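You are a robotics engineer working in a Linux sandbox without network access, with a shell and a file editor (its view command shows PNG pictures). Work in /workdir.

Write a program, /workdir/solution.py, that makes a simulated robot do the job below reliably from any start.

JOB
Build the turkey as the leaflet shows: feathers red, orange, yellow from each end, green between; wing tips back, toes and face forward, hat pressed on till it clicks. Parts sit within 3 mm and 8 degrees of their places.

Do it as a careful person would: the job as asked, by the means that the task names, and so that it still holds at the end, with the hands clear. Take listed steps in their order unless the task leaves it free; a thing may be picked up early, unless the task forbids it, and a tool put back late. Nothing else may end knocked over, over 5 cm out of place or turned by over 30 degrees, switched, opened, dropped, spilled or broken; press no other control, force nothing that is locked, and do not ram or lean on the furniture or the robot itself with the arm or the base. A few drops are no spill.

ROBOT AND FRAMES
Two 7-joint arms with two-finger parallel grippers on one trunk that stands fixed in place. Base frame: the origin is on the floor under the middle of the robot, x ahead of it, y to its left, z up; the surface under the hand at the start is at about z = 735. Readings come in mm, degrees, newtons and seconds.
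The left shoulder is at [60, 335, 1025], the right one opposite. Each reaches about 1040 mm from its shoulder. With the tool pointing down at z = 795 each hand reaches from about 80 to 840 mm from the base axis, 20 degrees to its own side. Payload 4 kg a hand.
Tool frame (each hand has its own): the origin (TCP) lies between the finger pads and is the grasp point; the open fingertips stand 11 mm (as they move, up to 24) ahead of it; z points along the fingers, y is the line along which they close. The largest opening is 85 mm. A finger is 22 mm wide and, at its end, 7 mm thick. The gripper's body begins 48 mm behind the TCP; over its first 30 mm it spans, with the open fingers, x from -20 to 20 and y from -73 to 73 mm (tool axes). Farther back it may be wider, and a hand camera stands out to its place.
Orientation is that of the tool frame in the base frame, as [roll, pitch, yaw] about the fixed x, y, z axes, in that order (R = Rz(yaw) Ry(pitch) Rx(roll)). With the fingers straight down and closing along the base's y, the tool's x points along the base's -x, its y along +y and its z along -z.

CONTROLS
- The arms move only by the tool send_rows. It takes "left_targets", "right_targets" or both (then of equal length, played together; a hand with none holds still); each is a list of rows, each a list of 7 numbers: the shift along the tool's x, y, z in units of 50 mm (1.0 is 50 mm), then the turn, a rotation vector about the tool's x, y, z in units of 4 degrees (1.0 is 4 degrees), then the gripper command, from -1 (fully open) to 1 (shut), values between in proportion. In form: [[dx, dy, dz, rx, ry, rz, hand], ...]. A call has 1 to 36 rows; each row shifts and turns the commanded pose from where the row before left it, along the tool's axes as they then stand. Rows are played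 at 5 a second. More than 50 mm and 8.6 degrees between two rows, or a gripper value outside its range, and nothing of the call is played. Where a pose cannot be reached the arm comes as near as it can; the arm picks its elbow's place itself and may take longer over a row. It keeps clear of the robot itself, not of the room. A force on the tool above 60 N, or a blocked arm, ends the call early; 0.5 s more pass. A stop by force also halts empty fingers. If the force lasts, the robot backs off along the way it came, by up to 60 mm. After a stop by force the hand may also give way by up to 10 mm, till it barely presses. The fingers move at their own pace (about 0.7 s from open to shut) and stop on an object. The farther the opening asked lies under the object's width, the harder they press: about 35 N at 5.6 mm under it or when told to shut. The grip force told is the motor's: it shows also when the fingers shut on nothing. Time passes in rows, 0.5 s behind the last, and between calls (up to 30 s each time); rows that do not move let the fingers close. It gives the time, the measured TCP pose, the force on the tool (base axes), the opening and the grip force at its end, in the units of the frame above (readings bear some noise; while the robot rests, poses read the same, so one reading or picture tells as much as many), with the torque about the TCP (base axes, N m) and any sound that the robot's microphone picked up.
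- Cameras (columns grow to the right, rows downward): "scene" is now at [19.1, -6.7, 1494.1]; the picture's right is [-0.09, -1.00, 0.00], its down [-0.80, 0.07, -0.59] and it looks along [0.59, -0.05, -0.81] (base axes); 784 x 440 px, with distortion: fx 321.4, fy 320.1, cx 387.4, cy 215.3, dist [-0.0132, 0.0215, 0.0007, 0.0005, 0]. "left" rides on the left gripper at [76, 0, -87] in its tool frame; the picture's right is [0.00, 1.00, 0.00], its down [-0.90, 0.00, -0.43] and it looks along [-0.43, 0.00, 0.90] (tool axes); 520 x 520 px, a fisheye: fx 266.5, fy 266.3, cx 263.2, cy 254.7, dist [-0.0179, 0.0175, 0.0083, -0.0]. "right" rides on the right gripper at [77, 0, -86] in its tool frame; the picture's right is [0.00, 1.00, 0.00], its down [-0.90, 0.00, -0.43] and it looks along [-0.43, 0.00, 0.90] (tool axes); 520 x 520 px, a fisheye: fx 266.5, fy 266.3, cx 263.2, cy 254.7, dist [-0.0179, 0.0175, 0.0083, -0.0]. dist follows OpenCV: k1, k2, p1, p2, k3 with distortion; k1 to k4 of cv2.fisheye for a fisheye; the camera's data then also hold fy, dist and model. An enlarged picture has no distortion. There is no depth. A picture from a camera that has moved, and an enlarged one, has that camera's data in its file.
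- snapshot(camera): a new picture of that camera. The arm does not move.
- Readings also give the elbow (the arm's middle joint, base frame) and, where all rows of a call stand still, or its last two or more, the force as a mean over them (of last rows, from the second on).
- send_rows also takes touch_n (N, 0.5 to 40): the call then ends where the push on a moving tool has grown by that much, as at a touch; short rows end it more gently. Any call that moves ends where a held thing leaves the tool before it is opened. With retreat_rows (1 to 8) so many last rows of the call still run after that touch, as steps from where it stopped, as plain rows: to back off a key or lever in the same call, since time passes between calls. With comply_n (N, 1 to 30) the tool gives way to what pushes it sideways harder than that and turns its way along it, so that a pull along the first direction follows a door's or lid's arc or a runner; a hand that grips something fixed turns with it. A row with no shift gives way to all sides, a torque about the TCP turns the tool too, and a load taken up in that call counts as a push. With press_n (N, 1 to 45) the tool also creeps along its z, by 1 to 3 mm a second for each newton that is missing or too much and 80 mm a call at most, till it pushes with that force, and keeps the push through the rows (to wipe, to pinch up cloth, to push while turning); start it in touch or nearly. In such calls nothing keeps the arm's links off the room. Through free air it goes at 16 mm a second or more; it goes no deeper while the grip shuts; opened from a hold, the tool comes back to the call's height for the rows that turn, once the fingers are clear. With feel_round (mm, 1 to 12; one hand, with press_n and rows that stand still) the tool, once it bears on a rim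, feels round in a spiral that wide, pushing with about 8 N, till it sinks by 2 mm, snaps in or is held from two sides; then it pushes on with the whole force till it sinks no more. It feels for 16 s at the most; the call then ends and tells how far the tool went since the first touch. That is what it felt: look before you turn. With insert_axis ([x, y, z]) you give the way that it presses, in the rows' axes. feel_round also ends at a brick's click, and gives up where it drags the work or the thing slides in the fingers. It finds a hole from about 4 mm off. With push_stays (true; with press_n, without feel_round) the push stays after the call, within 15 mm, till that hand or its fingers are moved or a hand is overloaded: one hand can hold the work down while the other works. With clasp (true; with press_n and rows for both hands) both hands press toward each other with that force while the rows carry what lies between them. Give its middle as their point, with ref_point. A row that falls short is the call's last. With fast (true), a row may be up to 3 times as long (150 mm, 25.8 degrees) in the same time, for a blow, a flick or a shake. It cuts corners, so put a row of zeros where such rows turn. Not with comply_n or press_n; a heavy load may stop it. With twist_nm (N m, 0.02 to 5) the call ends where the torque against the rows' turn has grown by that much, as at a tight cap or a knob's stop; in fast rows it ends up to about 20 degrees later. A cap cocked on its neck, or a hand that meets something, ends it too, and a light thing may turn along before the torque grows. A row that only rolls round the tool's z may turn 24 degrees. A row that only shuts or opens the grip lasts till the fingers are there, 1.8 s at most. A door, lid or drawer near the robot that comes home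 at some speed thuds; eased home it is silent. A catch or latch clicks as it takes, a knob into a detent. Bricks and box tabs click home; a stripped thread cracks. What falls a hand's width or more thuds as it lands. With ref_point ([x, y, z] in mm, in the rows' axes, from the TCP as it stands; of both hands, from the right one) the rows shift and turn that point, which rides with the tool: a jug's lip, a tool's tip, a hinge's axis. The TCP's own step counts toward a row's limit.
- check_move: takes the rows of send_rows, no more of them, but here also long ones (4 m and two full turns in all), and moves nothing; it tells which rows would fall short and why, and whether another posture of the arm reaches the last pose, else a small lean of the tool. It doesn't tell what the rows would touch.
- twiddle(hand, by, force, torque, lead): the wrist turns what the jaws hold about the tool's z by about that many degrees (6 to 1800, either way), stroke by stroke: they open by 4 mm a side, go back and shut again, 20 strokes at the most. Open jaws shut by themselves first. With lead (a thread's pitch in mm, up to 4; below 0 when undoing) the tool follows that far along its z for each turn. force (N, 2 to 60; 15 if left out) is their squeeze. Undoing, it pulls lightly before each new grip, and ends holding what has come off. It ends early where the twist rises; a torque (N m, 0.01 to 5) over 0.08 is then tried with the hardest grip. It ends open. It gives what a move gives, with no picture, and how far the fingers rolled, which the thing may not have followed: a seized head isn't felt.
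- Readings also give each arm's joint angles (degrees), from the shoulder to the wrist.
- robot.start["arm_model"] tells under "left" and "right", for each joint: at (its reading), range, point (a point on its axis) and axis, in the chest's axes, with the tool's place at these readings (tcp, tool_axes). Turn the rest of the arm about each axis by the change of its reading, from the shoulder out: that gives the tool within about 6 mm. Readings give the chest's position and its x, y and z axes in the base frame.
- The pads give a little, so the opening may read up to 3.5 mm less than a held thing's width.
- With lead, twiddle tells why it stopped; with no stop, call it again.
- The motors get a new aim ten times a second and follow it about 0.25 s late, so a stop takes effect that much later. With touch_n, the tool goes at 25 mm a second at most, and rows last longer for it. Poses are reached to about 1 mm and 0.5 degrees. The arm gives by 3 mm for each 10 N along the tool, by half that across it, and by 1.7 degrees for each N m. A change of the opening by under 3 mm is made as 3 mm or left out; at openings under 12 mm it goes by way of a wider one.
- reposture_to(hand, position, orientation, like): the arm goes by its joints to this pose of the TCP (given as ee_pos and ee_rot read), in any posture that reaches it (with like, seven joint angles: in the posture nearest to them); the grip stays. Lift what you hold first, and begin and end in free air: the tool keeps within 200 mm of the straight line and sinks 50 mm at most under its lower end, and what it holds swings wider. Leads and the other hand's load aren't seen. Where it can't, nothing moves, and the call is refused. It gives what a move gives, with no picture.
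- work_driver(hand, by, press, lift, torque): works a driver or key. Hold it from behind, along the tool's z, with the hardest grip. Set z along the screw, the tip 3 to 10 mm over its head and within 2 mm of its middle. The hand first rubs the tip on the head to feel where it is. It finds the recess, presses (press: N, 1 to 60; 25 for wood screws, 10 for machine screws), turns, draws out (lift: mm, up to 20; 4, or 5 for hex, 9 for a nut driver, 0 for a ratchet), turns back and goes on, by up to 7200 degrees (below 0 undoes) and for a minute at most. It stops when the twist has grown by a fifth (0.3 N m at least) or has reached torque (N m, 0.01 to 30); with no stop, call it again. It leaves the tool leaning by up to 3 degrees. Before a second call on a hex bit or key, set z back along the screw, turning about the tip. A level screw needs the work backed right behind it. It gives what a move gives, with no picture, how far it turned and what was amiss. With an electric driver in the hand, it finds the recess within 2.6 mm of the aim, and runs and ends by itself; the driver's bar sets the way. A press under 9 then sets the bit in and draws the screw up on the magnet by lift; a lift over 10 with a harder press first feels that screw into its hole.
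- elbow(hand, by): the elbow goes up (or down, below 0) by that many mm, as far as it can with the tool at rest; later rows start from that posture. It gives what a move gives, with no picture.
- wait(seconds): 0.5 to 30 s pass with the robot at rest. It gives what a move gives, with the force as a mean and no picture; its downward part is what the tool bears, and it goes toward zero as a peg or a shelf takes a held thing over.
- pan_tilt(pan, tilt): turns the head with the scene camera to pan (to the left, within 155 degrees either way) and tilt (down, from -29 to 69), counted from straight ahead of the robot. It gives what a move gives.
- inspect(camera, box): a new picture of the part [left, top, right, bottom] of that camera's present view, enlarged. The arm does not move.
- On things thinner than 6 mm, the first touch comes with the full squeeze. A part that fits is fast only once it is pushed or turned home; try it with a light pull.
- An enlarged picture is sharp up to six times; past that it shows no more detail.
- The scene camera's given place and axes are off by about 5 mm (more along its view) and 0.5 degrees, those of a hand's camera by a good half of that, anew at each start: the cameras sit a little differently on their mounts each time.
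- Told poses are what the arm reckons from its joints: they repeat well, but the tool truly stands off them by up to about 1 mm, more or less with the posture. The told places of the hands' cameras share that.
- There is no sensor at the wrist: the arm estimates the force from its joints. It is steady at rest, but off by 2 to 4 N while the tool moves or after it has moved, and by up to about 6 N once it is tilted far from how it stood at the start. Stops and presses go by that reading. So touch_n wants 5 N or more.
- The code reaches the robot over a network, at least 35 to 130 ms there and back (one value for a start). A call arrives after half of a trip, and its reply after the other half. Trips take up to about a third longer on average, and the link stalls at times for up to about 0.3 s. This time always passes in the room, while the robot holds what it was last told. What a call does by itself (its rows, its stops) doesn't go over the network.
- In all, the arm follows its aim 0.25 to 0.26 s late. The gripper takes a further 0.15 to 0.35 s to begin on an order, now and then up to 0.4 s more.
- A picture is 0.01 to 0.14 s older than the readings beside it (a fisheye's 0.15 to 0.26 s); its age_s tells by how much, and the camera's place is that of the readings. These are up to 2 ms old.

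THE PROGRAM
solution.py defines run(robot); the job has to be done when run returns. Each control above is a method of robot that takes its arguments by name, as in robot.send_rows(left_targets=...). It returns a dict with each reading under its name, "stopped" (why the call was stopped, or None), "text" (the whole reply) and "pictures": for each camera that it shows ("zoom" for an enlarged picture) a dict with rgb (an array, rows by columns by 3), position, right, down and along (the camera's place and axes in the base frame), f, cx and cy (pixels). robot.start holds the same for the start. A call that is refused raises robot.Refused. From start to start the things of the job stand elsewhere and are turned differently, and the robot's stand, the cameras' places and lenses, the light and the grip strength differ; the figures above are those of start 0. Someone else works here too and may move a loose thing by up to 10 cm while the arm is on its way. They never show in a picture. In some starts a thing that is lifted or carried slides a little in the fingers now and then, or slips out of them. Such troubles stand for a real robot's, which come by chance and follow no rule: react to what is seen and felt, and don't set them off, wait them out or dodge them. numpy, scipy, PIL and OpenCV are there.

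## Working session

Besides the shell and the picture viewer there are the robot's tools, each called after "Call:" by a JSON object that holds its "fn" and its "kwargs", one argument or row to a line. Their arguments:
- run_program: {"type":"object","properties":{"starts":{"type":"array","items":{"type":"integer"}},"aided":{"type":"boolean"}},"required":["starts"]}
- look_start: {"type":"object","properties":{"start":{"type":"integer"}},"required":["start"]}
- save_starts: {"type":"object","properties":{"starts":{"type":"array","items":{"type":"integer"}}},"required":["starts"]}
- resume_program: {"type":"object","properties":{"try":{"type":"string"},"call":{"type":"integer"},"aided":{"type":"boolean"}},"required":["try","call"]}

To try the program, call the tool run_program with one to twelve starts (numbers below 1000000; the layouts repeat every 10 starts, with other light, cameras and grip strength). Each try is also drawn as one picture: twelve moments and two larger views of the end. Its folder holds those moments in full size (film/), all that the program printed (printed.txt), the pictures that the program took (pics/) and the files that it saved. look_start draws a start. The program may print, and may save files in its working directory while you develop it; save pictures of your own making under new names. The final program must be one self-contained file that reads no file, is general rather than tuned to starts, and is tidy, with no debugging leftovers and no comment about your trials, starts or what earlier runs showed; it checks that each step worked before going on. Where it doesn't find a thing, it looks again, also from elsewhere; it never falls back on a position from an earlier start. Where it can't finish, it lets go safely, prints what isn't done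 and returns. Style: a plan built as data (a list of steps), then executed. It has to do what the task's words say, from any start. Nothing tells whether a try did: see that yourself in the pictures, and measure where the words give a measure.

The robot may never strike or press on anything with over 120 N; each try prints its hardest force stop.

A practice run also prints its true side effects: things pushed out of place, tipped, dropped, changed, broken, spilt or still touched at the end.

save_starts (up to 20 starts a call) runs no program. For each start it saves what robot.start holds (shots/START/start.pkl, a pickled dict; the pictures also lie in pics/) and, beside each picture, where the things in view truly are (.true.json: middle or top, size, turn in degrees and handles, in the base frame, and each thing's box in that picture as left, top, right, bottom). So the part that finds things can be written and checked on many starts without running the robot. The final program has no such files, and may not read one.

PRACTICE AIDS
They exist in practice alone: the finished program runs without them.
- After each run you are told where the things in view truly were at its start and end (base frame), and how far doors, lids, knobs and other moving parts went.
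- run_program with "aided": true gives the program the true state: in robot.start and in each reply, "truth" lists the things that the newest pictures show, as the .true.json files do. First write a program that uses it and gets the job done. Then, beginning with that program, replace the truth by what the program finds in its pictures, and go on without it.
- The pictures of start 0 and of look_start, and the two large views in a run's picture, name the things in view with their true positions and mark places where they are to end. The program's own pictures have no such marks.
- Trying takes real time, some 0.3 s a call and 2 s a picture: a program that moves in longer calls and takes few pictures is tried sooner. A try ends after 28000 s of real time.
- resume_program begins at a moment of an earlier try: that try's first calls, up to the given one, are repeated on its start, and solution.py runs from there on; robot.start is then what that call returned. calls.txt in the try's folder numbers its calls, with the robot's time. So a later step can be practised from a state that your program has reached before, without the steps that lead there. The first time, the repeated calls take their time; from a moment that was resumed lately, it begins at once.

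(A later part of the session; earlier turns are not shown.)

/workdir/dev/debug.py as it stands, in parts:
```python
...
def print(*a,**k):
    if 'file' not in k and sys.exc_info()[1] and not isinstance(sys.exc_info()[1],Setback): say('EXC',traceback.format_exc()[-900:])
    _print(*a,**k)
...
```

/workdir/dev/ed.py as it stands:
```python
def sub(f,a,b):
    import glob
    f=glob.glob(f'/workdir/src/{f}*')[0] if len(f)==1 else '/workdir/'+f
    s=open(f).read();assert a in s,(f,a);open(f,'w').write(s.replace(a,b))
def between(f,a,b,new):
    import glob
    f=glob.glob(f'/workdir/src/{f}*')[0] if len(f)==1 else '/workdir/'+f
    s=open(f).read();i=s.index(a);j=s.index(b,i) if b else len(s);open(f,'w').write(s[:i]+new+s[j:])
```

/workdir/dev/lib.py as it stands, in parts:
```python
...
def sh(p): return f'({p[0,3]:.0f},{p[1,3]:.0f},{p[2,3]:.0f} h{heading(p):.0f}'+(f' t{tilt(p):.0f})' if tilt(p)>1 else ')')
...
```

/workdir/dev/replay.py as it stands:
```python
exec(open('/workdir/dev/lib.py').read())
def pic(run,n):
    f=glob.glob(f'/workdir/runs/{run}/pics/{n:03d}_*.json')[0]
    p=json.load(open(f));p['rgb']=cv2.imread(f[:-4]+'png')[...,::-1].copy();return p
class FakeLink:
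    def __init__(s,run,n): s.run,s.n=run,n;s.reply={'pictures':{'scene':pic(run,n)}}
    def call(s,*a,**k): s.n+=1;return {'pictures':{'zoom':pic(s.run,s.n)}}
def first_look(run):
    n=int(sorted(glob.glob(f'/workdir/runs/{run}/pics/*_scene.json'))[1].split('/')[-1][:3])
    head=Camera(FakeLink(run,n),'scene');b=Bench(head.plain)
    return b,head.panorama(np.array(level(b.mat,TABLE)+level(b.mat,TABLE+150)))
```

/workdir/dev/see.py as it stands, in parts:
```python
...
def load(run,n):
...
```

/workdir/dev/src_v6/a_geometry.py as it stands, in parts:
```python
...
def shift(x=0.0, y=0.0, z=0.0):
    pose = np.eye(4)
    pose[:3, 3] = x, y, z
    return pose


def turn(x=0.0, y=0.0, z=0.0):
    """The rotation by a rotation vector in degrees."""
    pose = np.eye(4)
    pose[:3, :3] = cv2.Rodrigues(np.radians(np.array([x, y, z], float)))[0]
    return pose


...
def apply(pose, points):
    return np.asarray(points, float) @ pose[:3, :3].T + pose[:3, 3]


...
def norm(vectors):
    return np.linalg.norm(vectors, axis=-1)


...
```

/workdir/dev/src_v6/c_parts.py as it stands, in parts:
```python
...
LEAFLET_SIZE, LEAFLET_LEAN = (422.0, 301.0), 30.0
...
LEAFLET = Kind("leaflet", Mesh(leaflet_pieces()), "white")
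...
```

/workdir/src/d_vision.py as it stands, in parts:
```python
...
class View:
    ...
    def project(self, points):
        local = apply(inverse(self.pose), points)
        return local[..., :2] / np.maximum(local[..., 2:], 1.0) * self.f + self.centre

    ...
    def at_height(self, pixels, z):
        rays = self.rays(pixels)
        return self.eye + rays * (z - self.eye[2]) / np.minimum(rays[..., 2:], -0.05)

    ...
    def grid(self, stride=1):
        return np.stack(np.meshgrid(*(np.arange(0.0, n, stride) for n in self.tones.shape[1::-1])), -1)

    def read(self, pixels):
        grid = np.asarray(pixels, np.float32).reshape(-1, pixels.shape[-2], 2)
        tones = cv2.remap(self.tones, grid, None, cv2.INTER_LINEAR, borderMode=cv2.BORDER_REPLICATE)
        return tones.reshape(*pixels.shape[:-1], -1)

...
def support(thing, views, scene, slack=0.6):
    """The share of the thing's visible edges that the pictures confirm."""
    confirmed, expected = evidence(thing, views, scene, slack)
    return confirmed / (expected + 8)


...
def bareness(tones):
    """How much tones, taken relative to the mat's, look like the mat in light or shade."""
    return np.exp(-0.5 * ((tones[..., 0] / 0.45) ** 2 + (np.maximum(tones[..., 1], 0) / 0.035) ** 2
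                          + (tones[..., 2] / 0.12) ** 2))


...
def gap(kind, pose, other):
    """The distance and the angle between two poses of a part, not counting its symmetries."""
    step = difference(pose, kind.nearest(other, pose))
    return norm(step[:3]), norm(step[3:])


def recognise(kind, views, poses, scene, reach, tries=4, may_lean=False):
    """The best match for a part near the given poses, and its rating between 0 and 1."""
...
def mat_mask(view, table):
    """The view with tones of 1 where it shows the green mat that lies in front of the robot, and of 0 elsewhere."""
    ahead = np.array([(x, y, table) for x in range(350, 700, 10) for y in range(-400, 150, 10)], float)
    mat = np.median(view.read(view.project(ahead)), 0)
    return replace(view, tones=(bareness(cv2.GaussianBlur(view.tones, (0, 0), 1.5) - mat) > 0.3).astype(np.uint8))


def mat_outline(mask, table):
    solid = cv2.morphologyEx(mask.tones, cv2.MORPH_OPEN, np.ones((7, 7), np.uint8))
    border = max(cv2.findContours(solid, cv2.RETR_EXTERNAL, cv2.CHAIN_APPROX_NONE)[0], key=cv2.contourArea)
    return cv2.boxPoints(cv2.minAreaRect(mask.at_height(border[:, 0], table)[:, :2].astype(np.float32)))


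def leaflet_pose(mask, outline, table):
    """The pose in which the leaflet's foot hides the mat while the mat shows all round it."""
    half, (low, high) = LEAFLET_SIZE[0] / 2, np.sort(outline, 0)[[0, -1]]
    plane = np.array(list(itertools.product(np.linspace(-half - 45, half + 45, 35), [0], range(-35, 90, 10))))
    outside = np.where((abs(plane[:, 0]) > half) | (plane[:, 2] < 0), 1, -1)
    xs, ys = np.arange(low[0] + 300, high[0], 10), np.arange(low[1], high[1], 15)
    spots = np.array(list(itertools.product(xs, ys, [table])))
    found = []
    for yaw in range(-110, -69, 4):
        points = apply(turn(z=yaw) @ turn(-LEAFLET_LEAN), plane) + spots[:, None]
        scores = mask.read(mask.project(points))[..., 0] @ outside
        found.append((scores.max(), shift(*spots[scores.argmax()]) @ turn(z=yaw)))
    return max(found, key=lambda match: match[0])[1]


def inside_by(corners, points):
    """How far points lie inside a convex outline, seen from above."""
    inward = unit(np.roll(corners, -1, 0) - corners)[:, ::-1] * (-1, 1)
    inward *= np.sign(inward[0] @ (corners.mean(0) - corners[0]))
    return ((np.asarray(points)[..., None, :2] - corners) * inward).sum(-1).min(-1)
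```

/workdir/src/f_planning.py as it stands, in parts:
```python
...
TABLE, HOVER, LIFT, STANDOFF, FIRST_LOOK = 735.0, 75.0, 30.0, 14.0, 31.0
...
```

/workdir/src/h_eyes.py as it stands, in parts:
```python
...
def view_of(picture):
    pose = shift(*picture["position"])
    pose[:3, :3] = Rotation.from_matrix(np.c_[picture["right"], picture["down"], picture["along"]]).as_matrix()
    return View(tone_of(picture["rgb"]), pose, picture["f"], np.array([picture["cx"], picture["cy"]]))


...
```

View /workdir/dev/m.png

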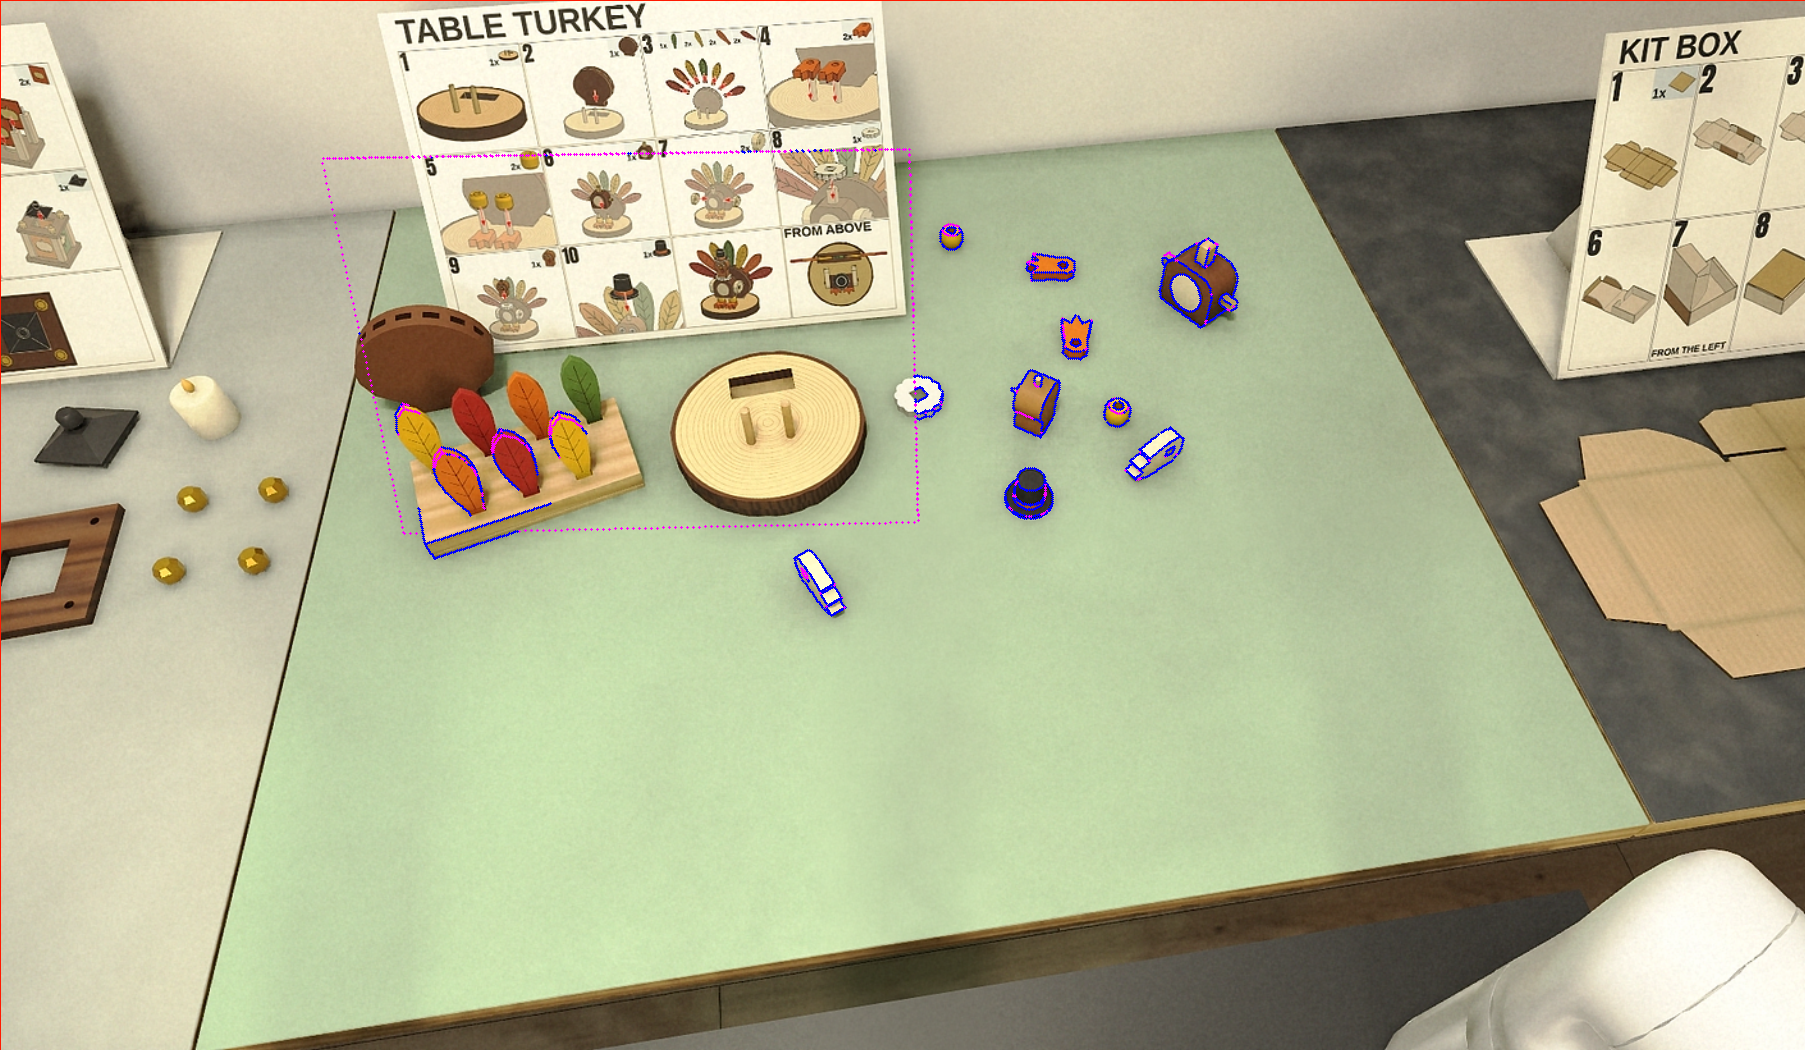

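```bash
cd /workdir; cat > dev/t33.py <<'E'
exec(open('/workdir/dev/replay.py').read())
ims=[]
for r in ('033_start33','033_start32'):
    n=int(sorted(glob.glob(f'/workdir/runs/{r}/pics/*_scene.json'))[1].split('/')[-1][:3])
    p=pic(r,n);v=view_of(p);m=mat_mask(v,TABLE)
    ims.append(np.hstack([p['rgb'],np.dstack([m.tones*255]*3)]))
cv2.imwrite('dev/m.png',np.vstack(ims)[...,::-1])
E
python dev/t33.py; sed -n 90,150p src/c_parts.py
```

```text
    return [lathe([(20, 0), (20, 3.5)], "black"), lathe([(13, 3.5), (13, 10)], "orange"),
            lathe([(12.95, 10), (11.5, 28)], "black")]


def leaflet_pieces():
    width, height = LEAFLET_SIZE
    return [moved(box((-width / 2, 0, 0), (width / 2, 2, height), "white"), turn(-LEAFLET_LEAN))]


def spun(count, flip=None):
    """The poses that leave a shape as it was: turns about z, and each of them turned over."""
    turns = [turn(z=360 * k / count) for k in range(count)]
    return turns + ([pose @ shift(z=flip) @ turn(y=180) for pose in turns] if flip else [])


@dataclass
class Pinch:
    """A line through two opposite faces of a part, and how far the fingertips may reach past it, best first."""
    centre: tuple
    axis: tuple
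    width: float
    bites: tuple
    cost: float = 0.0
    angles: tuple = tuple(range(0, 360, 5))
    offsets: tuple = (0, -7, 7)


@dataclass(eq=False)
class Kind:
    """A sort of thing. Its pinches serve to build it in, its spares only to get it up when it lies otherwise.

    Twins are the turns that leave it as it was; lookalikes are turns about z that leave only its outline as it was.
    """
    name: str
    mesh: Mesh
    colour: str
    pinches: list = field(default_factory=list)
    spares: list = field(default_factory=list)
    twins: list = field(default_factory=lambda: spun(1))
    has_face: bool = False
    lookalikes: tuple = ()

    def cloud(self):
        return self.mesh.surface(min(2.0 + self.mesh.radius / 40, 8.0))

    def rests(self):
        """The ways in which it can lie on a table, each with the tilt that would topple it; upright first."""
        centre, found, rests = self.cloud.mean(0), [], []
        for plane in np.unique(ConvexHull(self.mesh.vertices).equations.round(4), axis=0):
            pose = np.eye(4)
            pose[:3, :3] = Rotation.align_vectors([-UP], [plane[:3]])[0].as_matrix()
            foot = apply(pose, self.mesh.vertices[self.mesh.vertices @ plane[:3] + plane[3] > -0.1] - centre)
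            margin = cv2.pointPolygonTest(cv2.convexHull(foot[:, :2].astype(np.float32)), (0, 0), True)
            found.append((pose, math.degrees(math.atan2(margin, -foot[0, 2]))))
        for pose, firmness in sorted(found, key=lambda rest: (tilt(rest[0]) > 1, -rest[1])):
            if firmness > 0 and all((other @ twin)[2] @ pose[2] < 0.95 for other, _ in rests for twin in self.twins):
                rests.append((pose, firmness))
        return rests
```

View /workdir/dev/m.png

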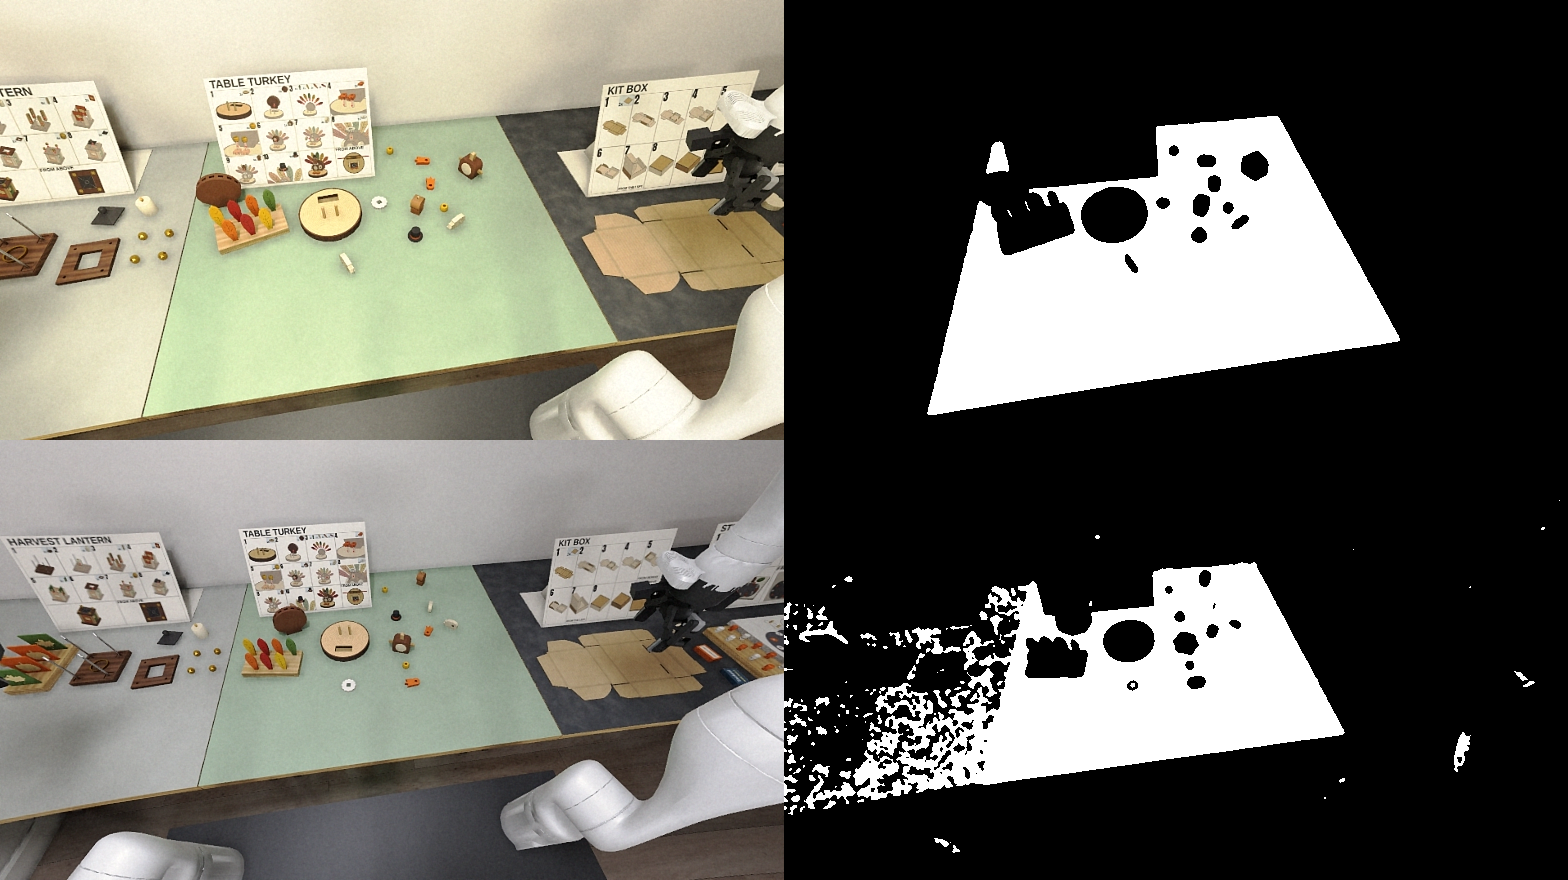

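Call:
{"fn": "save_starts", "kwargs": {
  "starts": [1000,1001,1002,1003,1004,1005,1006,1007,1008,1009,1010,1011,1012,1013,1014,1015,1016,1017,1018,1019]
}}

```text
shots/1000: start.pkl, pics/000_scene.true.json, pics/000_right.true.json, pics/000_left.true.json
shots/1001: start.pkl, pics/000_scene.true.json, pics/000_right.true.json, pics/000_left.true.json
shots/1002: start.pkl, pics/000_scene.true.json, pics/000_right.true.json, pics/000_left.true.json
shots/1003: start.pkl, pics/000_scene.true.json, pics/000_right.true.json, pics/000_left.true.json
shots/1004: start.pkl, pics/000_scene.true.json, pics/000_right.true.json, pics/000_left.true.json
shots/1005: start.pkl, pics/000_scene.true.json, pics/000_right.true.json, pics/000_left.true.json
shots/1006: start.pkl, pics/000_scene.true.json, pics/000_right.true.json, pics/000_left.true.json
shots/1007: start.pkl, pics/000_scene.true.json, pics/000_right.true.json, pics/000_left.true.json
shots/1008: start.pkl, pics/000_scene.true.json, pics/000_right.true.json, pics/000_left.true.json
shots/1009: start.pkl, pics/000_scene.true.json, pics/000_right.true.json, pics/000_left.true.json
shots/1010: start.pkl, pics/000_scene.true.json, pics/000_right.true.json, pics/000_left.true.json
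shots/1011: start.pkl, pics/000_scene.true.json, pics/000_right.true.json, pics/000_left.true.json
shots/1012: start.pkl, pics/000_scene.true.json, pics/000_right.true.json, pics/000_left.true.json
shots/1013: start.pkl, pics/000_scene.true.json, pics/000_right.true.json, pics/000_left.true.json
shots/1014: start.pkl, pics/000_scene.true.json, pics/000_right.true.json, pics/000_left.true.json
shots/1015: start.pkl, pics/000_scene.true.json, pics/000_right.true.json, pics/000_left.true.json
shots/1016: start.pkl, pics/000_scene.true.json, pics/000_right.true.json, pics/000_left.true.json
shots/1017: start.pkl, pics/000_scene.true.json, pics/000_right.true.json, pics/000_left.true.json
shots/1018: start.pkl, pics/000_scene.true.json, pics/000_right.true.json, pics/000_left.true.json
shots/1019: start.pkl, pics/000_scene.true.json, pics/000_right.true.json, pics/000_left.true.json
```

Call:
{"fn": "save_starts", "kwargs": {
  "starts": [1020,1021,1022,1023,1024,1025,1026,1027,1028,1029,1030,1031,1032,1033,1034,1035,1036,1037,1038,1039]
}}

```text
shots/1020: start.pkl, pics/000_scene.true.json, pics/000_right.true.json, pics/000_left.true.json
shots/1021: start.pkl, pics/000_scene.true.json, pics/000_right.true.json, pics/000_left.true.json
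shots/1022: start.pkl, pics/000_scene.true.json, pics/000_right.true.json, pics/000_left.true.json
shots/1023: start.pkl, pics/000_scene.true.json, pics/000_right.true.json, pics/000_left.true.json
shots/1024: start.pkl, pics/000_scene.true.json, pics/000_right.true.json, pics/000_left.true.json
shots/1025: start.pkl, pics/000_scene.true.json, pics/000_right.true.json, pics/000_left.true.json
shots/1026: start.pkl, pics/000_scene.true.json, pics/000_right.true.json, pics/000_left.true.json
shots/1027: start.pkl, pics/000_scene.true.json, pics/000_right.true.json, pics/000_left.true.json
shots/1028: start.pkl, pics/000_scene.true.json, pics/000_right.true.json, pics/000_left.true.json
shots/1029: start.pkl, pics/000_scene.true.json, pics/000_right.true.json, pics/000_left.true.json
shots/1030: start.pkl, pics/000_scene.true.json, pics/000_right.true.json, pics/000_left.true.json
shots/1031: start.pkl, pics/000_scene.true.json, pics/000_right.true.json, pics/000_left.true.json
shots/1032: start.pkl, pics/000_scene.true.json, pics/000_right.true.json, pics/000_left.true.json
shots/1033: start.pkl, pics/000_scene.true.json, pics/000_right.true.json, pics/000_left.true.json
shots/1034: start.pkl, pics/000_scene.true.json, pics/000_right.true.json, pics/000_left.true.json
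shots/1035: start.pkl, pics/000_scene.true.json, pics/000_right.true.json, pics/000_left.true.json
shots/1036: start.pkl, pics/000_scene.true.json, pics/000_right.true.json, pics/000_left.true.json
shots/1037: start.pkl, pics/000_scene.true.json, pics/000_right.true.json, pics/000_left.true.json
shots/1038: start.pkl, pics/000_scene.true.json, pics/000_right.true.json, pics/000_left.true.json
shots/1039: start.pkl, pics/000_scene.true.json, pics/000_right.true.json, pics/000_left.true.json
```

Call:
{"fn": "save_starts", "kwargs": {
  "starts": [1040,1041,1042,1043,1044,1045,1046,1047,1048,1049,1050,1051,1052,1053,1054,1055,1056,1057,1058,1059]
}}

```text
shots/1040: start.pkl, pics/000_scene.true.json, pics/000_right.true.json, pics/000_left.true.json
shots/1041: start.pkl, pics/000_scene.true.json, pics/000_right.true.json, pics/000_left.true.json
shots/1042: start.pkl, pics/000_scene.true.json, pics/000_right.true.json, pics/000_left.true.json
shots/1043: start.pkl, pics/000_scene.true.json, pics/000_right.true.json, pics/000_left.true.json
shots/1044: start.pkl, pics/000_scene.true.json, pics/000_right.true.json, pics/000_left.true.json
shots/1045: start.pkl, pics/000_scene.true.json, pics/000_right.true.json, pics/000_left.true.json
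shots/1046: start.pkl, pics/000_scene.true.json, pics/000_right.true.json, pics/000_left.true.json
shots/1047: start.pkl, pics/000_scene.true.json, pics/000_right.true.json, pics/000_left.true.json
shots/1048: start.pkl, pics/000_scene.true.json, pics/000_right.true.json, pics/000_left.true.json
shots/1049: start.pkl, pics/000_scene.true.json, pics/000_right.true.json, pics/000_left.true.json
shots/1050: start.pkl, pics/000_scene.true.json, pics/000_right.true.json, pics/000_left.true.json
shots/1051: start.pkl, pics/000_scene.true.json, pics/000_right.true.json, pics/000_left.true.json
shots/1052: start.pkl, pics/000_scene.true.json, pics/000_right.true.json, pics/000_left.true.json
shots/1053: start.pkl, pics/000_scene.true.json, pics/000_right.true.json, pics/000_left.true.json
shots/1054: start.pkl, pics/000_scene.true.json, pics/000_right.true.json, pics/000_left.true.json
shots/1055: start.pkl, pics/000_scene.true.json, pics/000_right.true.json, pics/000_left.true.json
shots/1056: start.pkl, pics/000_scene.true.json, pics/000_right.true.json, pics/000_left.true.json
shots/1057: start.pkl, pics/000_scene.true.json, pics/000_right.true.json, pics/000_left.true.json
shots/1058: start.pkl, pics/000_scene.true.json, pics/000_right.true.json, pics/000_left.true.json
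shots/1059: start.pkl, pics/000_scene.true.json, pics/000_right.true.json, pics/000_left.true.json
```

Call:
{"fn": "save_starts", "kwargs": {
  "starts": [1060,1061,1062,1063,1064,1065,1066,1067,1068,1069,1070,1071,1072,1073,1074,1075,1076,1077,1078,1079]
}}

```text
shots/1060: start.pkl, pics/000_scene.true.json, pics/000_right.true.json, pics/000_left.true.json
shots/1061: start.pkl, pics/000_scene.true.json, pics/000_right.true.json, pics/000_left.true.json
shots/1062: start.pkl, pics/000_scene.true.json, pics/000_right.true.json, pics/000_left.true.json
shots/1063: start.pkl, pics/000_scene.true.json, pics/000_right.true.json, pics/000_left.true.json
shots/1064: start.pkl, pics/000_scene.true.json, pics/000_right.true.json, pics/000_left.true.json
shots/1065: start.pkl, pics/000_scene.true.json, pics/000_right.true.json, pics/000_left.true.json
shots/1066: start.pkl, pics/000_scene.true.json, pics/000_right.true.json, pics/000_left.true.json
shots/1067: start.pkl, pics/000_scene.true.json, pics/000_right.true.json, pics/000_left.true.json
shots/1068: start.pkl, pics/000_scene.true.json, pics/000_right.true.json, pics/000_left.true.json
shots/1069: start.pkl, pics/000_scene.true.json, pics/000_right.true.json, pics/000_left.true.json
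shots/1070: start.pkl, pics/000_scene.true.json, pics/000_right.true.json, pics/000_left.true.json
shots/1071: start.pkl, pics/000_scene.true.json, pics/000_right.true.json, pics/000_left.true.json
shots/1072: start.pkl, pics/000_scene.true.json, pics/000_right.true.json, pics/000_left.true.json
shots/1073: start.pkl, pics/000_scene.true.json, pics/000_right.true.json, pics/000_left.true.json
shots/1074: start.pkl, pics/000_scene.true.json, pics/000_right.true.json, pics/000_left.true.json
shots/1075: start.pkl, pics/000_scene.true.json, pics/000_right.true.json, pics/000_left.true.json
shots/1076: start.pkl, pics/000_scene.true.json, pics/000_right.true.json, pics/000_left.true.json
shots/1077: start.pkl, pics/000_scene.true.json, pics/000_right.true.json, pics/000_left.true.json
shots/1078: start.pkl, pics/000_scene.true.json, pics/000_right.true.json, pics/000_left.true.json
shots/1079: start.pkl, pics/000_scene.true.json, pics/000_right.true.json, pics/000_left.true.json
```

```bash
cd /workdir && cat >> dev/replay.py <<'E'
def plains():
    for d in sorted(glob.glob('/workdir/shots/*'),key=lambda d:int(d.split('/')[-1])):
        try: yield int(d.split('/')[-1]),True,view_of(pickle.load(open(d+'/start.pkl','rb'))['pictures']['scene'])
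        except FileNotFoundError: pass
    for d in sorted(glob.glob('/workdir/runs/*_start*')):
        for f in sorted(glob.glob(d+'/pics/*_scene.json'))[1:2]:
            yield int(d.split('start')[1]),False,view_of(pic(d.split('/')[-1],int(f.split('/')[-1][:3])))
def true_leaf(n): return [p for k,p in pickle.load(open(f'/workdir/dev/lay{n%10}.pkl','rb')) if k=='leaflet'][0]
def true_mat(n): return pickle.load(open(f'/workdir/dev/mat{n%10}.pkl','rb'))
E
cat > dev/t_mat.py <<'E'
exec(open('/workdir/dev/replay.py').read())
for n in range(10):
    m=true_mat(n);print(n,np.round(sorted(norm(np.diff(m,axis=0))[:2])),sh(true_leaf(n)),round(float(inside_by(m,true_leaf(n)[:3,3]))))
R=[]
for n,first,v in plains():
    m=true_mat(n);g=v.at_height(v.grid(),TABLE);ins=inside_by(m,g)
    t=cv2.GaussianBlur(v.tones,(0,0),2.5)
    a=t[(ins>30)&(g[...,0]<480)&(abs(g[...,1])<300)];mat=np.median(a,0)
    ahead = np.array([(x, y, TABLE) for x in range(350, 700, 10) for y in range(-400, 150, 10)], float)
    mat=np.median(v.read(v.project(ahead)),0)
    l=t[(ins<-30)&(ins>-150)&(g[...,1]>200)&(g[...,0]>400)&(g[...,0]<550)]-mat
    R.append([n,*np.percentile(a[:,1]-mat[1],[16,50,84]),*np.percentile(l[:,1],[16,50]),np.median(l[:,2]),np.median(l[:,0]),mat[0]])
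R=np.array(R);np.set_printoptions(precision=3);print(len(R));print(np.percentile(R[:,1:],[0,5,50,95,100],0));print(R[np.argsort(R[:,5])[:8]])
E
python dev/t_mat.py
```

```text
0 [803. 973.] (801,-100,736 h-90) 209
1 [825. 986.] (789,18,743 h-91) 243
2 [ 823. 1121.] (835,148,739 h-90) 240
3 [824. 996.] (766,136,739 h-90) 259
4 [815. 984.] (776,1,739 h-89) 244
5 [822. 926.] (868,-112,739 h-92) 259
6 [ 810. 1010.] (783,21,735 h-91) 228
7 [803. 978.] (827,-17,736 h-89) 226
8 [811. 976.] (886,-48,738 h-88) 229
9 [813. 977.] (793,46,733 h-90) 221
112
[[-0.014 -0.011 -0.007  0.052  0.053 -0.034 -0.13   4.999]
 [-0.012 -0.008 -0.002  0.053  0.054 -0.024 -0.082  5.089]
 [-0.006 -0.002  0.001  0.056  0.057 -0.02   0.008  5.22 ]
 [-0.001  0.001  0.004  0.062  0.064 -0.016  0.093  5.312]
 [ 0.003  0.006  0.011  0.073  0.074 -0.014  0.274  5.464]]
[[  30.      -0.007   -0.004   -0.       0.052    0.053   -0.02     0.052    5.248]
 [  31.      -0.008   -0.004   -0.       0.052    0.053   -0.02     0.055    5.223]
 [1060.      -0.01    -0.006   -0.002    0.052    0.053   -0.021    0.051    5.214]
 [  32.      -0.004   -0.002    0.001    0.052    0.054   -0.019    0.022    5.191]
 [1040.      -0.007   -0.003    0.       0.053    0.054   -0.022    0.064    5.188]
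 [1000.      -0.012   -0.008   -0.002    0.053    0.054   -0.021    0.052    5.173]
 [1005.      -0.009   -0.005   -0.001    0.053    0.054   -0.022    0.023    5.242]
 [  24.      -0.006   -0.004    0.       0.054    0.054   -0.019    0.062    5.211]]
```

```bash
cd /workdir && PYTHONPATH=dev python - <<'E'
from ed import *
sub('d',"""    mat = np.median(view.read(view.project(ahead)), 0)
    return replace(view, tones=(bareness(cv2.GaussianBlur(view.tones, (0, 0), 1.5) - mat) > 0.3).astype(np.uint8))
""","""    tones = cv2.GaussianBlur(view.tones, (0, 0), 1.5) - np.median(view.read(view.project(ahead)), 0)
    return replace(view, tones=((bareness(tones) > 0.3) & (tones[..., 1] < 0.03)).astype(np.uint8))
""")
between('d',"def leaflet_pose(","def inside_by(",'''def leaflet_poses(mask, outline, table):
    """Poses in which the mat shows round the leaflet's foot but nowhere on the leaflet, best first."""
    half, (low, high) = LEAFLET_SIZE[0] / 2, np.sort(outline, 0)[[0, -1]]
    plane = np.array(list(itertools.product(np.linspace(-half - 45, half + 45, 35), [0], range(-35, 130, 10))))
    outside = np.maximum(abs(plane[:, 0]) - half, -plane[:, 2])
    worth = np.select([outside > 0, outside > -20], [1, -1], -8)
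    xs, ys = np.arange(low[0] + 300, high[0], 10), np.arange(low[1], high[1], 15)
    spots = np.array(list(itertools.product(xs, ys, [table])))
    turns = [turn(z=yaw) for yaw in range(-110, -69, 4)]
    scores = np.array([mask.read(mask.project(apply(pose @ turn(-LEAFLET_LEAN), plane) + spots[:, None]))[..., 0] @ worth
                       for pose in turns])
    poses = []
    for index in np.argsort(-scores.max(0))[:600]:
        if all(norm(spots[index] - pose[:3, 3]) > 45 for pose in poses):
            poses.append(shift(*spots[index]) @ turns[scores[:, index].argmax()])
    return poses


''')
E
cat > dev/t_leaf.py <<'E'
exec(open('/workdir/dev/replay.py').read())
R=[]
for k,(n,first,v) in enumerate(plains()):
    if k%2!=int(sys.argv[1]): continue
    t=time.time();mask=mat_mask(v,TABLE);m=mat_outline(mask,TABLE);true=true_leaf(n)
    ps=leaflet_poses(mask,m,TABLE)[:8]
    rs=[recognise(LEAFLET,[v],[p],[],25) for p in ps]
    errs=np.array([gap(LEAFLET,t_.pose,true)[0] for _,t_ in rs]);rt=np.array([r for r,_ in rs]);b=rt.argmax()
    R.append([n,first,cdist(m,true_mat(n)).min(1).max(),gap(LEAFLET,ps[0],true)[0],errs[b],b,rt[b],rt[errs>50].max(initial=0),time.time()-t])
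pickle.dump(R,open(f'/tmp/R{sys.argv[1]}.pkl','wb'))
E
cat > dev/t_leaf2.py <<'E'
import pickle,numpy as np
np.set_printoptions(suppress=True,precision=2,linewidth=170)
R=np.array(pickle.load(open('/tmp/R0.pkl','rb'))+pickle.load(open('/tmp/R1.pkl','rb')))
print('n first materr err0 errbest idx rating wrongrating t');print(R[R[:,1]==0]);F=R[R[:,1]==1]
print(np.percentile(F,[0,10,50,90,100],0));print(F[(F[:,4]>45)|(F[:,2]>70)][:25])
E
export OMP_NUM_THREADS=1; python dev/t_leaf.py 0 & python dev/t_leaf.py 1; wait; python dev/t_leaf2.py
```

```text
n first materr err0 errbest idx rating wrongrating t
[[ 20.     0.    11.67   2.03   4.87   0.     0.25   0.16   1.09]
 [ 23.     0.    48.25   6.54   7.4    7.     0.22   0.19   1.08]
 [ 26.     0.    62.04  23.24  10.28   1.     0.27   0.18   1.06]
 [ 30.     0.    24.69  26.95  17.99   2.     0.33   0.15   1.11]
 [ 32.     0.   144.9   23.85  21.8    1.     0.27   0.15   1.06]
 [ 34.     0.    19.11  13.57  13.82   2.     0.33   0.13   1.02]
 [ 22.     0.   148.83   4.15   5.74   7.     0.26   0.18   1.09]
 [ 24.     0.    26.89  11.58  13.82   0.     0.34   0.15   1.03]
 [ 29.     0.    19.66   4.21   6.93   0.     0.33   0.15   1.07]
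 [ 31.     0.    26.36  10.44   8.98   3.     0.31   0.13   1.07]
 [ 33.     0.    57.02   4.69   5.83   0.     0.24   0.15   1.07]
 [ 35.     0.    32.89  17.63  21.45   1.     0.32   0.14   1.03]]
[[   0.      1.      4.58    1.74    0.54    0.      0.18    0.04    0.79]
 [   9.9     1.     14.53    6.52    4.75    0.      0.23    0.09    1.04]
 [1029.5     1.     38.31   15.81   12.99    1.      0.28    0.14    1.1 ]
 [1069.1     1.    144.57   27.82   21.86    3.      0.34    0.18    1.17]
 [1079.      1.    186.89   48.41   30.52    7.      0.4     0.21    1.21]]
[[   2.      1.    144.13   12.7     5.6     0.      0.27    0.15    1.1 ]
 [  12.      1.    161.95   18.58   14.24    0.      0.25    0.14    1.14]
 [  14.      1.    117.52   11.65   16.23    0.      0.3     0.18    0.98]
 [1002.      1.    163.55   33.51   19.31    0.      0.22    0.13    1.17]
 [1006.      1.     74.19   40.86   23.17    0.      0.23    0.19    1.2 ]
 [1012.      1.    134.58   31.24   10.55    0.      0.23    0.13    1.12]
 [1022.      1.    148.59   12.28   11.31    2.      0.25    0.12    1.07]
 [1024.      1.     86.84   34.34   24.09    0.      0.34    0.2     1.04]
 [1032.      1.    141.79   12.09   21.16    0.      0.2     0.16    1.19]
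 [1038.      1.    161.35   22.8     8.35    2.      0.27    0.14    0.86]
 [1042.      1.    166.85   27.5    14.35    1.      0.27    0.11    1.07]
 [1046.      1.    101.13    3.09   16.08    0.      0.28    0.11    0.98]
 [1052.      1.    138.27   16.73   13.42    0.      0.26    0.13    1.08]
 [1062.      1.    149.15   24.96   12.54    0.      0.25    0.15    1.09]
 [1072.      1.    172.5    23.14   19.33    1.      0.21    0.13    1.04]
 [1015.      1.    186.89    6.55    7.03    7.      0.31    0.06    0.8 ]
 [1017.      1.    167.1    18.33   14.42    0.      0.28    0.18    0.81]
 [1037.      1.    137.48   18.4    15.24    0.      0.28    0.16    0.84]
 [1055.      1.     76.2    23.52   16.36    1.      0.3     0.15    1.07]
 [1077.      1.    159.3    13.4     2.89    2.      0.23    0.14    0.79]]
```

```bash
cd /workdir && cat > /tmp/t.py <<'E'
exec(open('/workdir/dev/replay.py').read())
R=[]
for k,(n,first,v) in enumerate(plains()):
    mask=mat_mask(v,TABLE);outline=mat_outline(mask,TABLE);true=true_leaf(n);table=TABLE
    half, (low, high) = LEAFLET_SIZE[0] / 2, np.sort(outline, 0)[[0, -1]]
    plane = np.array(list(itertools.product(np.linspace(-half - 45, half + 45, 35), [0], range(-35, 130, 10))))
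    outside = np.maximum(abs(plane[:, 0]) - half, -plane[:, 2])
    xs, ys = np.arange(low[0] + 300, high[0], 10), np.arange(low[1], high[1], 15)
    spots = np.array(list(itertools.product(xs, ys, [table])))
    W=np.array([np.select([outside > 0, outside > -20], [1, -1], -w) for w in (1,8,20)]).T
    s = np.array([mask.read(mask.project(apply(turn(z=y) @ turn(-LEAFLET_LEAN), plane) + spots[:, None]))[..., 0] @ W for y in range(-110,-69,4)]).max(0)
    d=norm(spots-true[:3,3])
    R.append([n,first,*(s[d>90].max(0)/s[d<50].max(0)),*sorted(norm(np.diff(outline,axis=0))[:2])])
R=np.array(R);print(R[R[:,1]==0]);print(np.percentile(R[R[:,1]==1],[0,50,90,100],0))
E
python /tmp/t.py
```

```text
[[ 20.     0.     0.56   0.47   0.47 802.7  978.49]
 [ 22.     0.     0.66   0.66   0.66 802.43 976.62]
 [ 23.     0.     0.98   0.98   0.98 786.84 965.79]
 [ 24.     0.     0.56   0.53   0.53 791.25 961.11]
 [ 26.     0.     0.53   0.46   0.46 790.42 959.21]
 [ 29.     0.     0.6    0.6    0.6  794.18 964.98]
 [ 30.     0.     0.56   0.46   0.46 797.16 977.17]
 [ 31.     0.     0.44   0.43   0.43 804.1  977.1 ]
 [ 32.     0.     0.68   0.68   0.68 811.77 979.95]
 [ 33.     0.     0.93   0.93   0.93 776.78 949.95]
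 [ 34.     0.     0.55   0.53   0.53 799.29 970.31]
 [ 35.     0.     0.52   0.52   0.52 789.74 963.78]]
[[   0.      1.      0.46    0.3     0.3   638.43  955.21]
 [1029.5     1.      0.68    0.5     0.48  794.56  970.84]
 [1069.1     1.      0.96    0.68    0.68  806.13  978.28]
 [1079.      1.      1.18    0.87    3.69  817.76  988.71]]
```

```bash
cd /workdir && sed -i 's/rt=np.array(\[r for r,_ in rs\])/rt=np.array([support(t_,[v],[t_]) for _,t_ in rs])/; s/rt\[errs>50\]/rt[errs>70]/' dev/t_leaf.py && export OMP_NUM_THREADS=1; python dev/t_leaf.py 0 & python dev/t_leaf.py 1; wait; python dev/t_leaf2.py | head -18; cat > /tmp/t.py <<'E'
exec(open('/workdir/dev/replay.py').read())
ims=[]
for n,first,v in plains():
    if first or n not in (23,33): continue
    mask=mat_mask(v,TABLE);m=mat_outline(mask,TABLE)
    ps=leaflet_poses(mask,m,TABLE);print(len(ps))
    rs=[recognise(LEAFLET,[v],[p],[],25) for p in ps[:8]]
    for p,(r,t) in zip(ps,rs): print(sh(p),sh(t.pose),round(r,2),round(support(t,[v],[t]),2))
E
python /tmp/t.py
```

```text
n first materr err0 errbest idx rating wrongrating t
[[ 20.     0.    11.67   2.03   4.8    1.     0.38   0.22   1.09]
 [ 23.     0.    48.25   6.54   7.4    7.     0.37   0.26   1.05]
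 [ 26.     0.    62.04  23.24  10.36   2.     0.45   0.25   1.16]
 [ 30.     0.    24.69  26.95  17.99   2.     0.55   0.22   1.14]
 [ 32.     0.   144.9   23.85  22.23   5.     0.46   0.22   1.1 ]
 [ 34.     0.    19.11  13.57  13.82   2.     0.52   0.19   1.07]
 [ 22.     0.   148.83   4.15   5.74   7.     0.43   0.25   1.1 ]
 [ 24.     0.    26.89  11.58  13.73   2.     0.56   0.22   1.05]
 [ 29.     0.    19.66   4.21   6.89   2.     0.54   0.21   1.17]
 [ 31.     0.    26.36  10.44   9.01   2.     0.52   0.2    1.18]
 [ 33.     0.    57.02   4.69   5.83   0.     0.37   0.21   1.03]
 [ 35.     0.    32.89  17.63  21.45   1.     0.53   0.2    1.08]]
[[   0.      1.      4.58    1.74    0.54    0.      0.31    0.06    0.78]
 [   9.9     1.     14.53    6.52    4.75    0.      0.38    0.09    1.04]
 [1029.5     1.     38.31   15.81   13.11    1.      0.48    0.21    1.1 ]
 [1069.1     1.    144.57   27.82   21.95    3.      0.56    0.27    1.16]
 [1079.      1.    186.89   48.41   30.59    7.      0.61    0.3     1.31]]
41
(771,139,735 h-94) (767,130,735 h-90) 0.22 0.37
(991,-281,735 h-90) (1004,-307,735 h-90) 0.19 0.26
(991,-356,735 h-90) (1004,-324,735 h-90) 0.14 0.2
(991,-221,735 h-90) (1004,-244,735 h-90) 0.13 0.18
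(991,-416,735 h-90) (1004,-403,735 h-90) 0.12 0.17
(991,-161,735 h-90) (1004,-175,735 h-90) 0.12 0.18
(991,-476,735 h-90) (1003,-470,735 h-90) 0.12 0.16
(781,94,735 h-82) (767,130,735 h-90) 0.22 0.37
44
(763,136,735 h-94) (764,132,735 h-91) 0.24 0.37
(983,-314,735 h-90) (992,-322,735 h-90) 0.14 0.2
(983,-254,735 h-90) (992,-273,735 h-90) 0.14 0.2
(983,-374,735 h-90) (992,-361,735 h-90) 0.13 0.19
(983,-194,735 h-90) (992,-217,735 h-90) 0.15 0.21
(983,-434,735 h-90) (992,-420,735 h-90) 0.12 0.17
(983,-134,735 h-94) (992,-156,735 h-90) 0.12 0.17
(983,-494,735 h-90) (991,-488,735 h-90) 0.12 0.16
```

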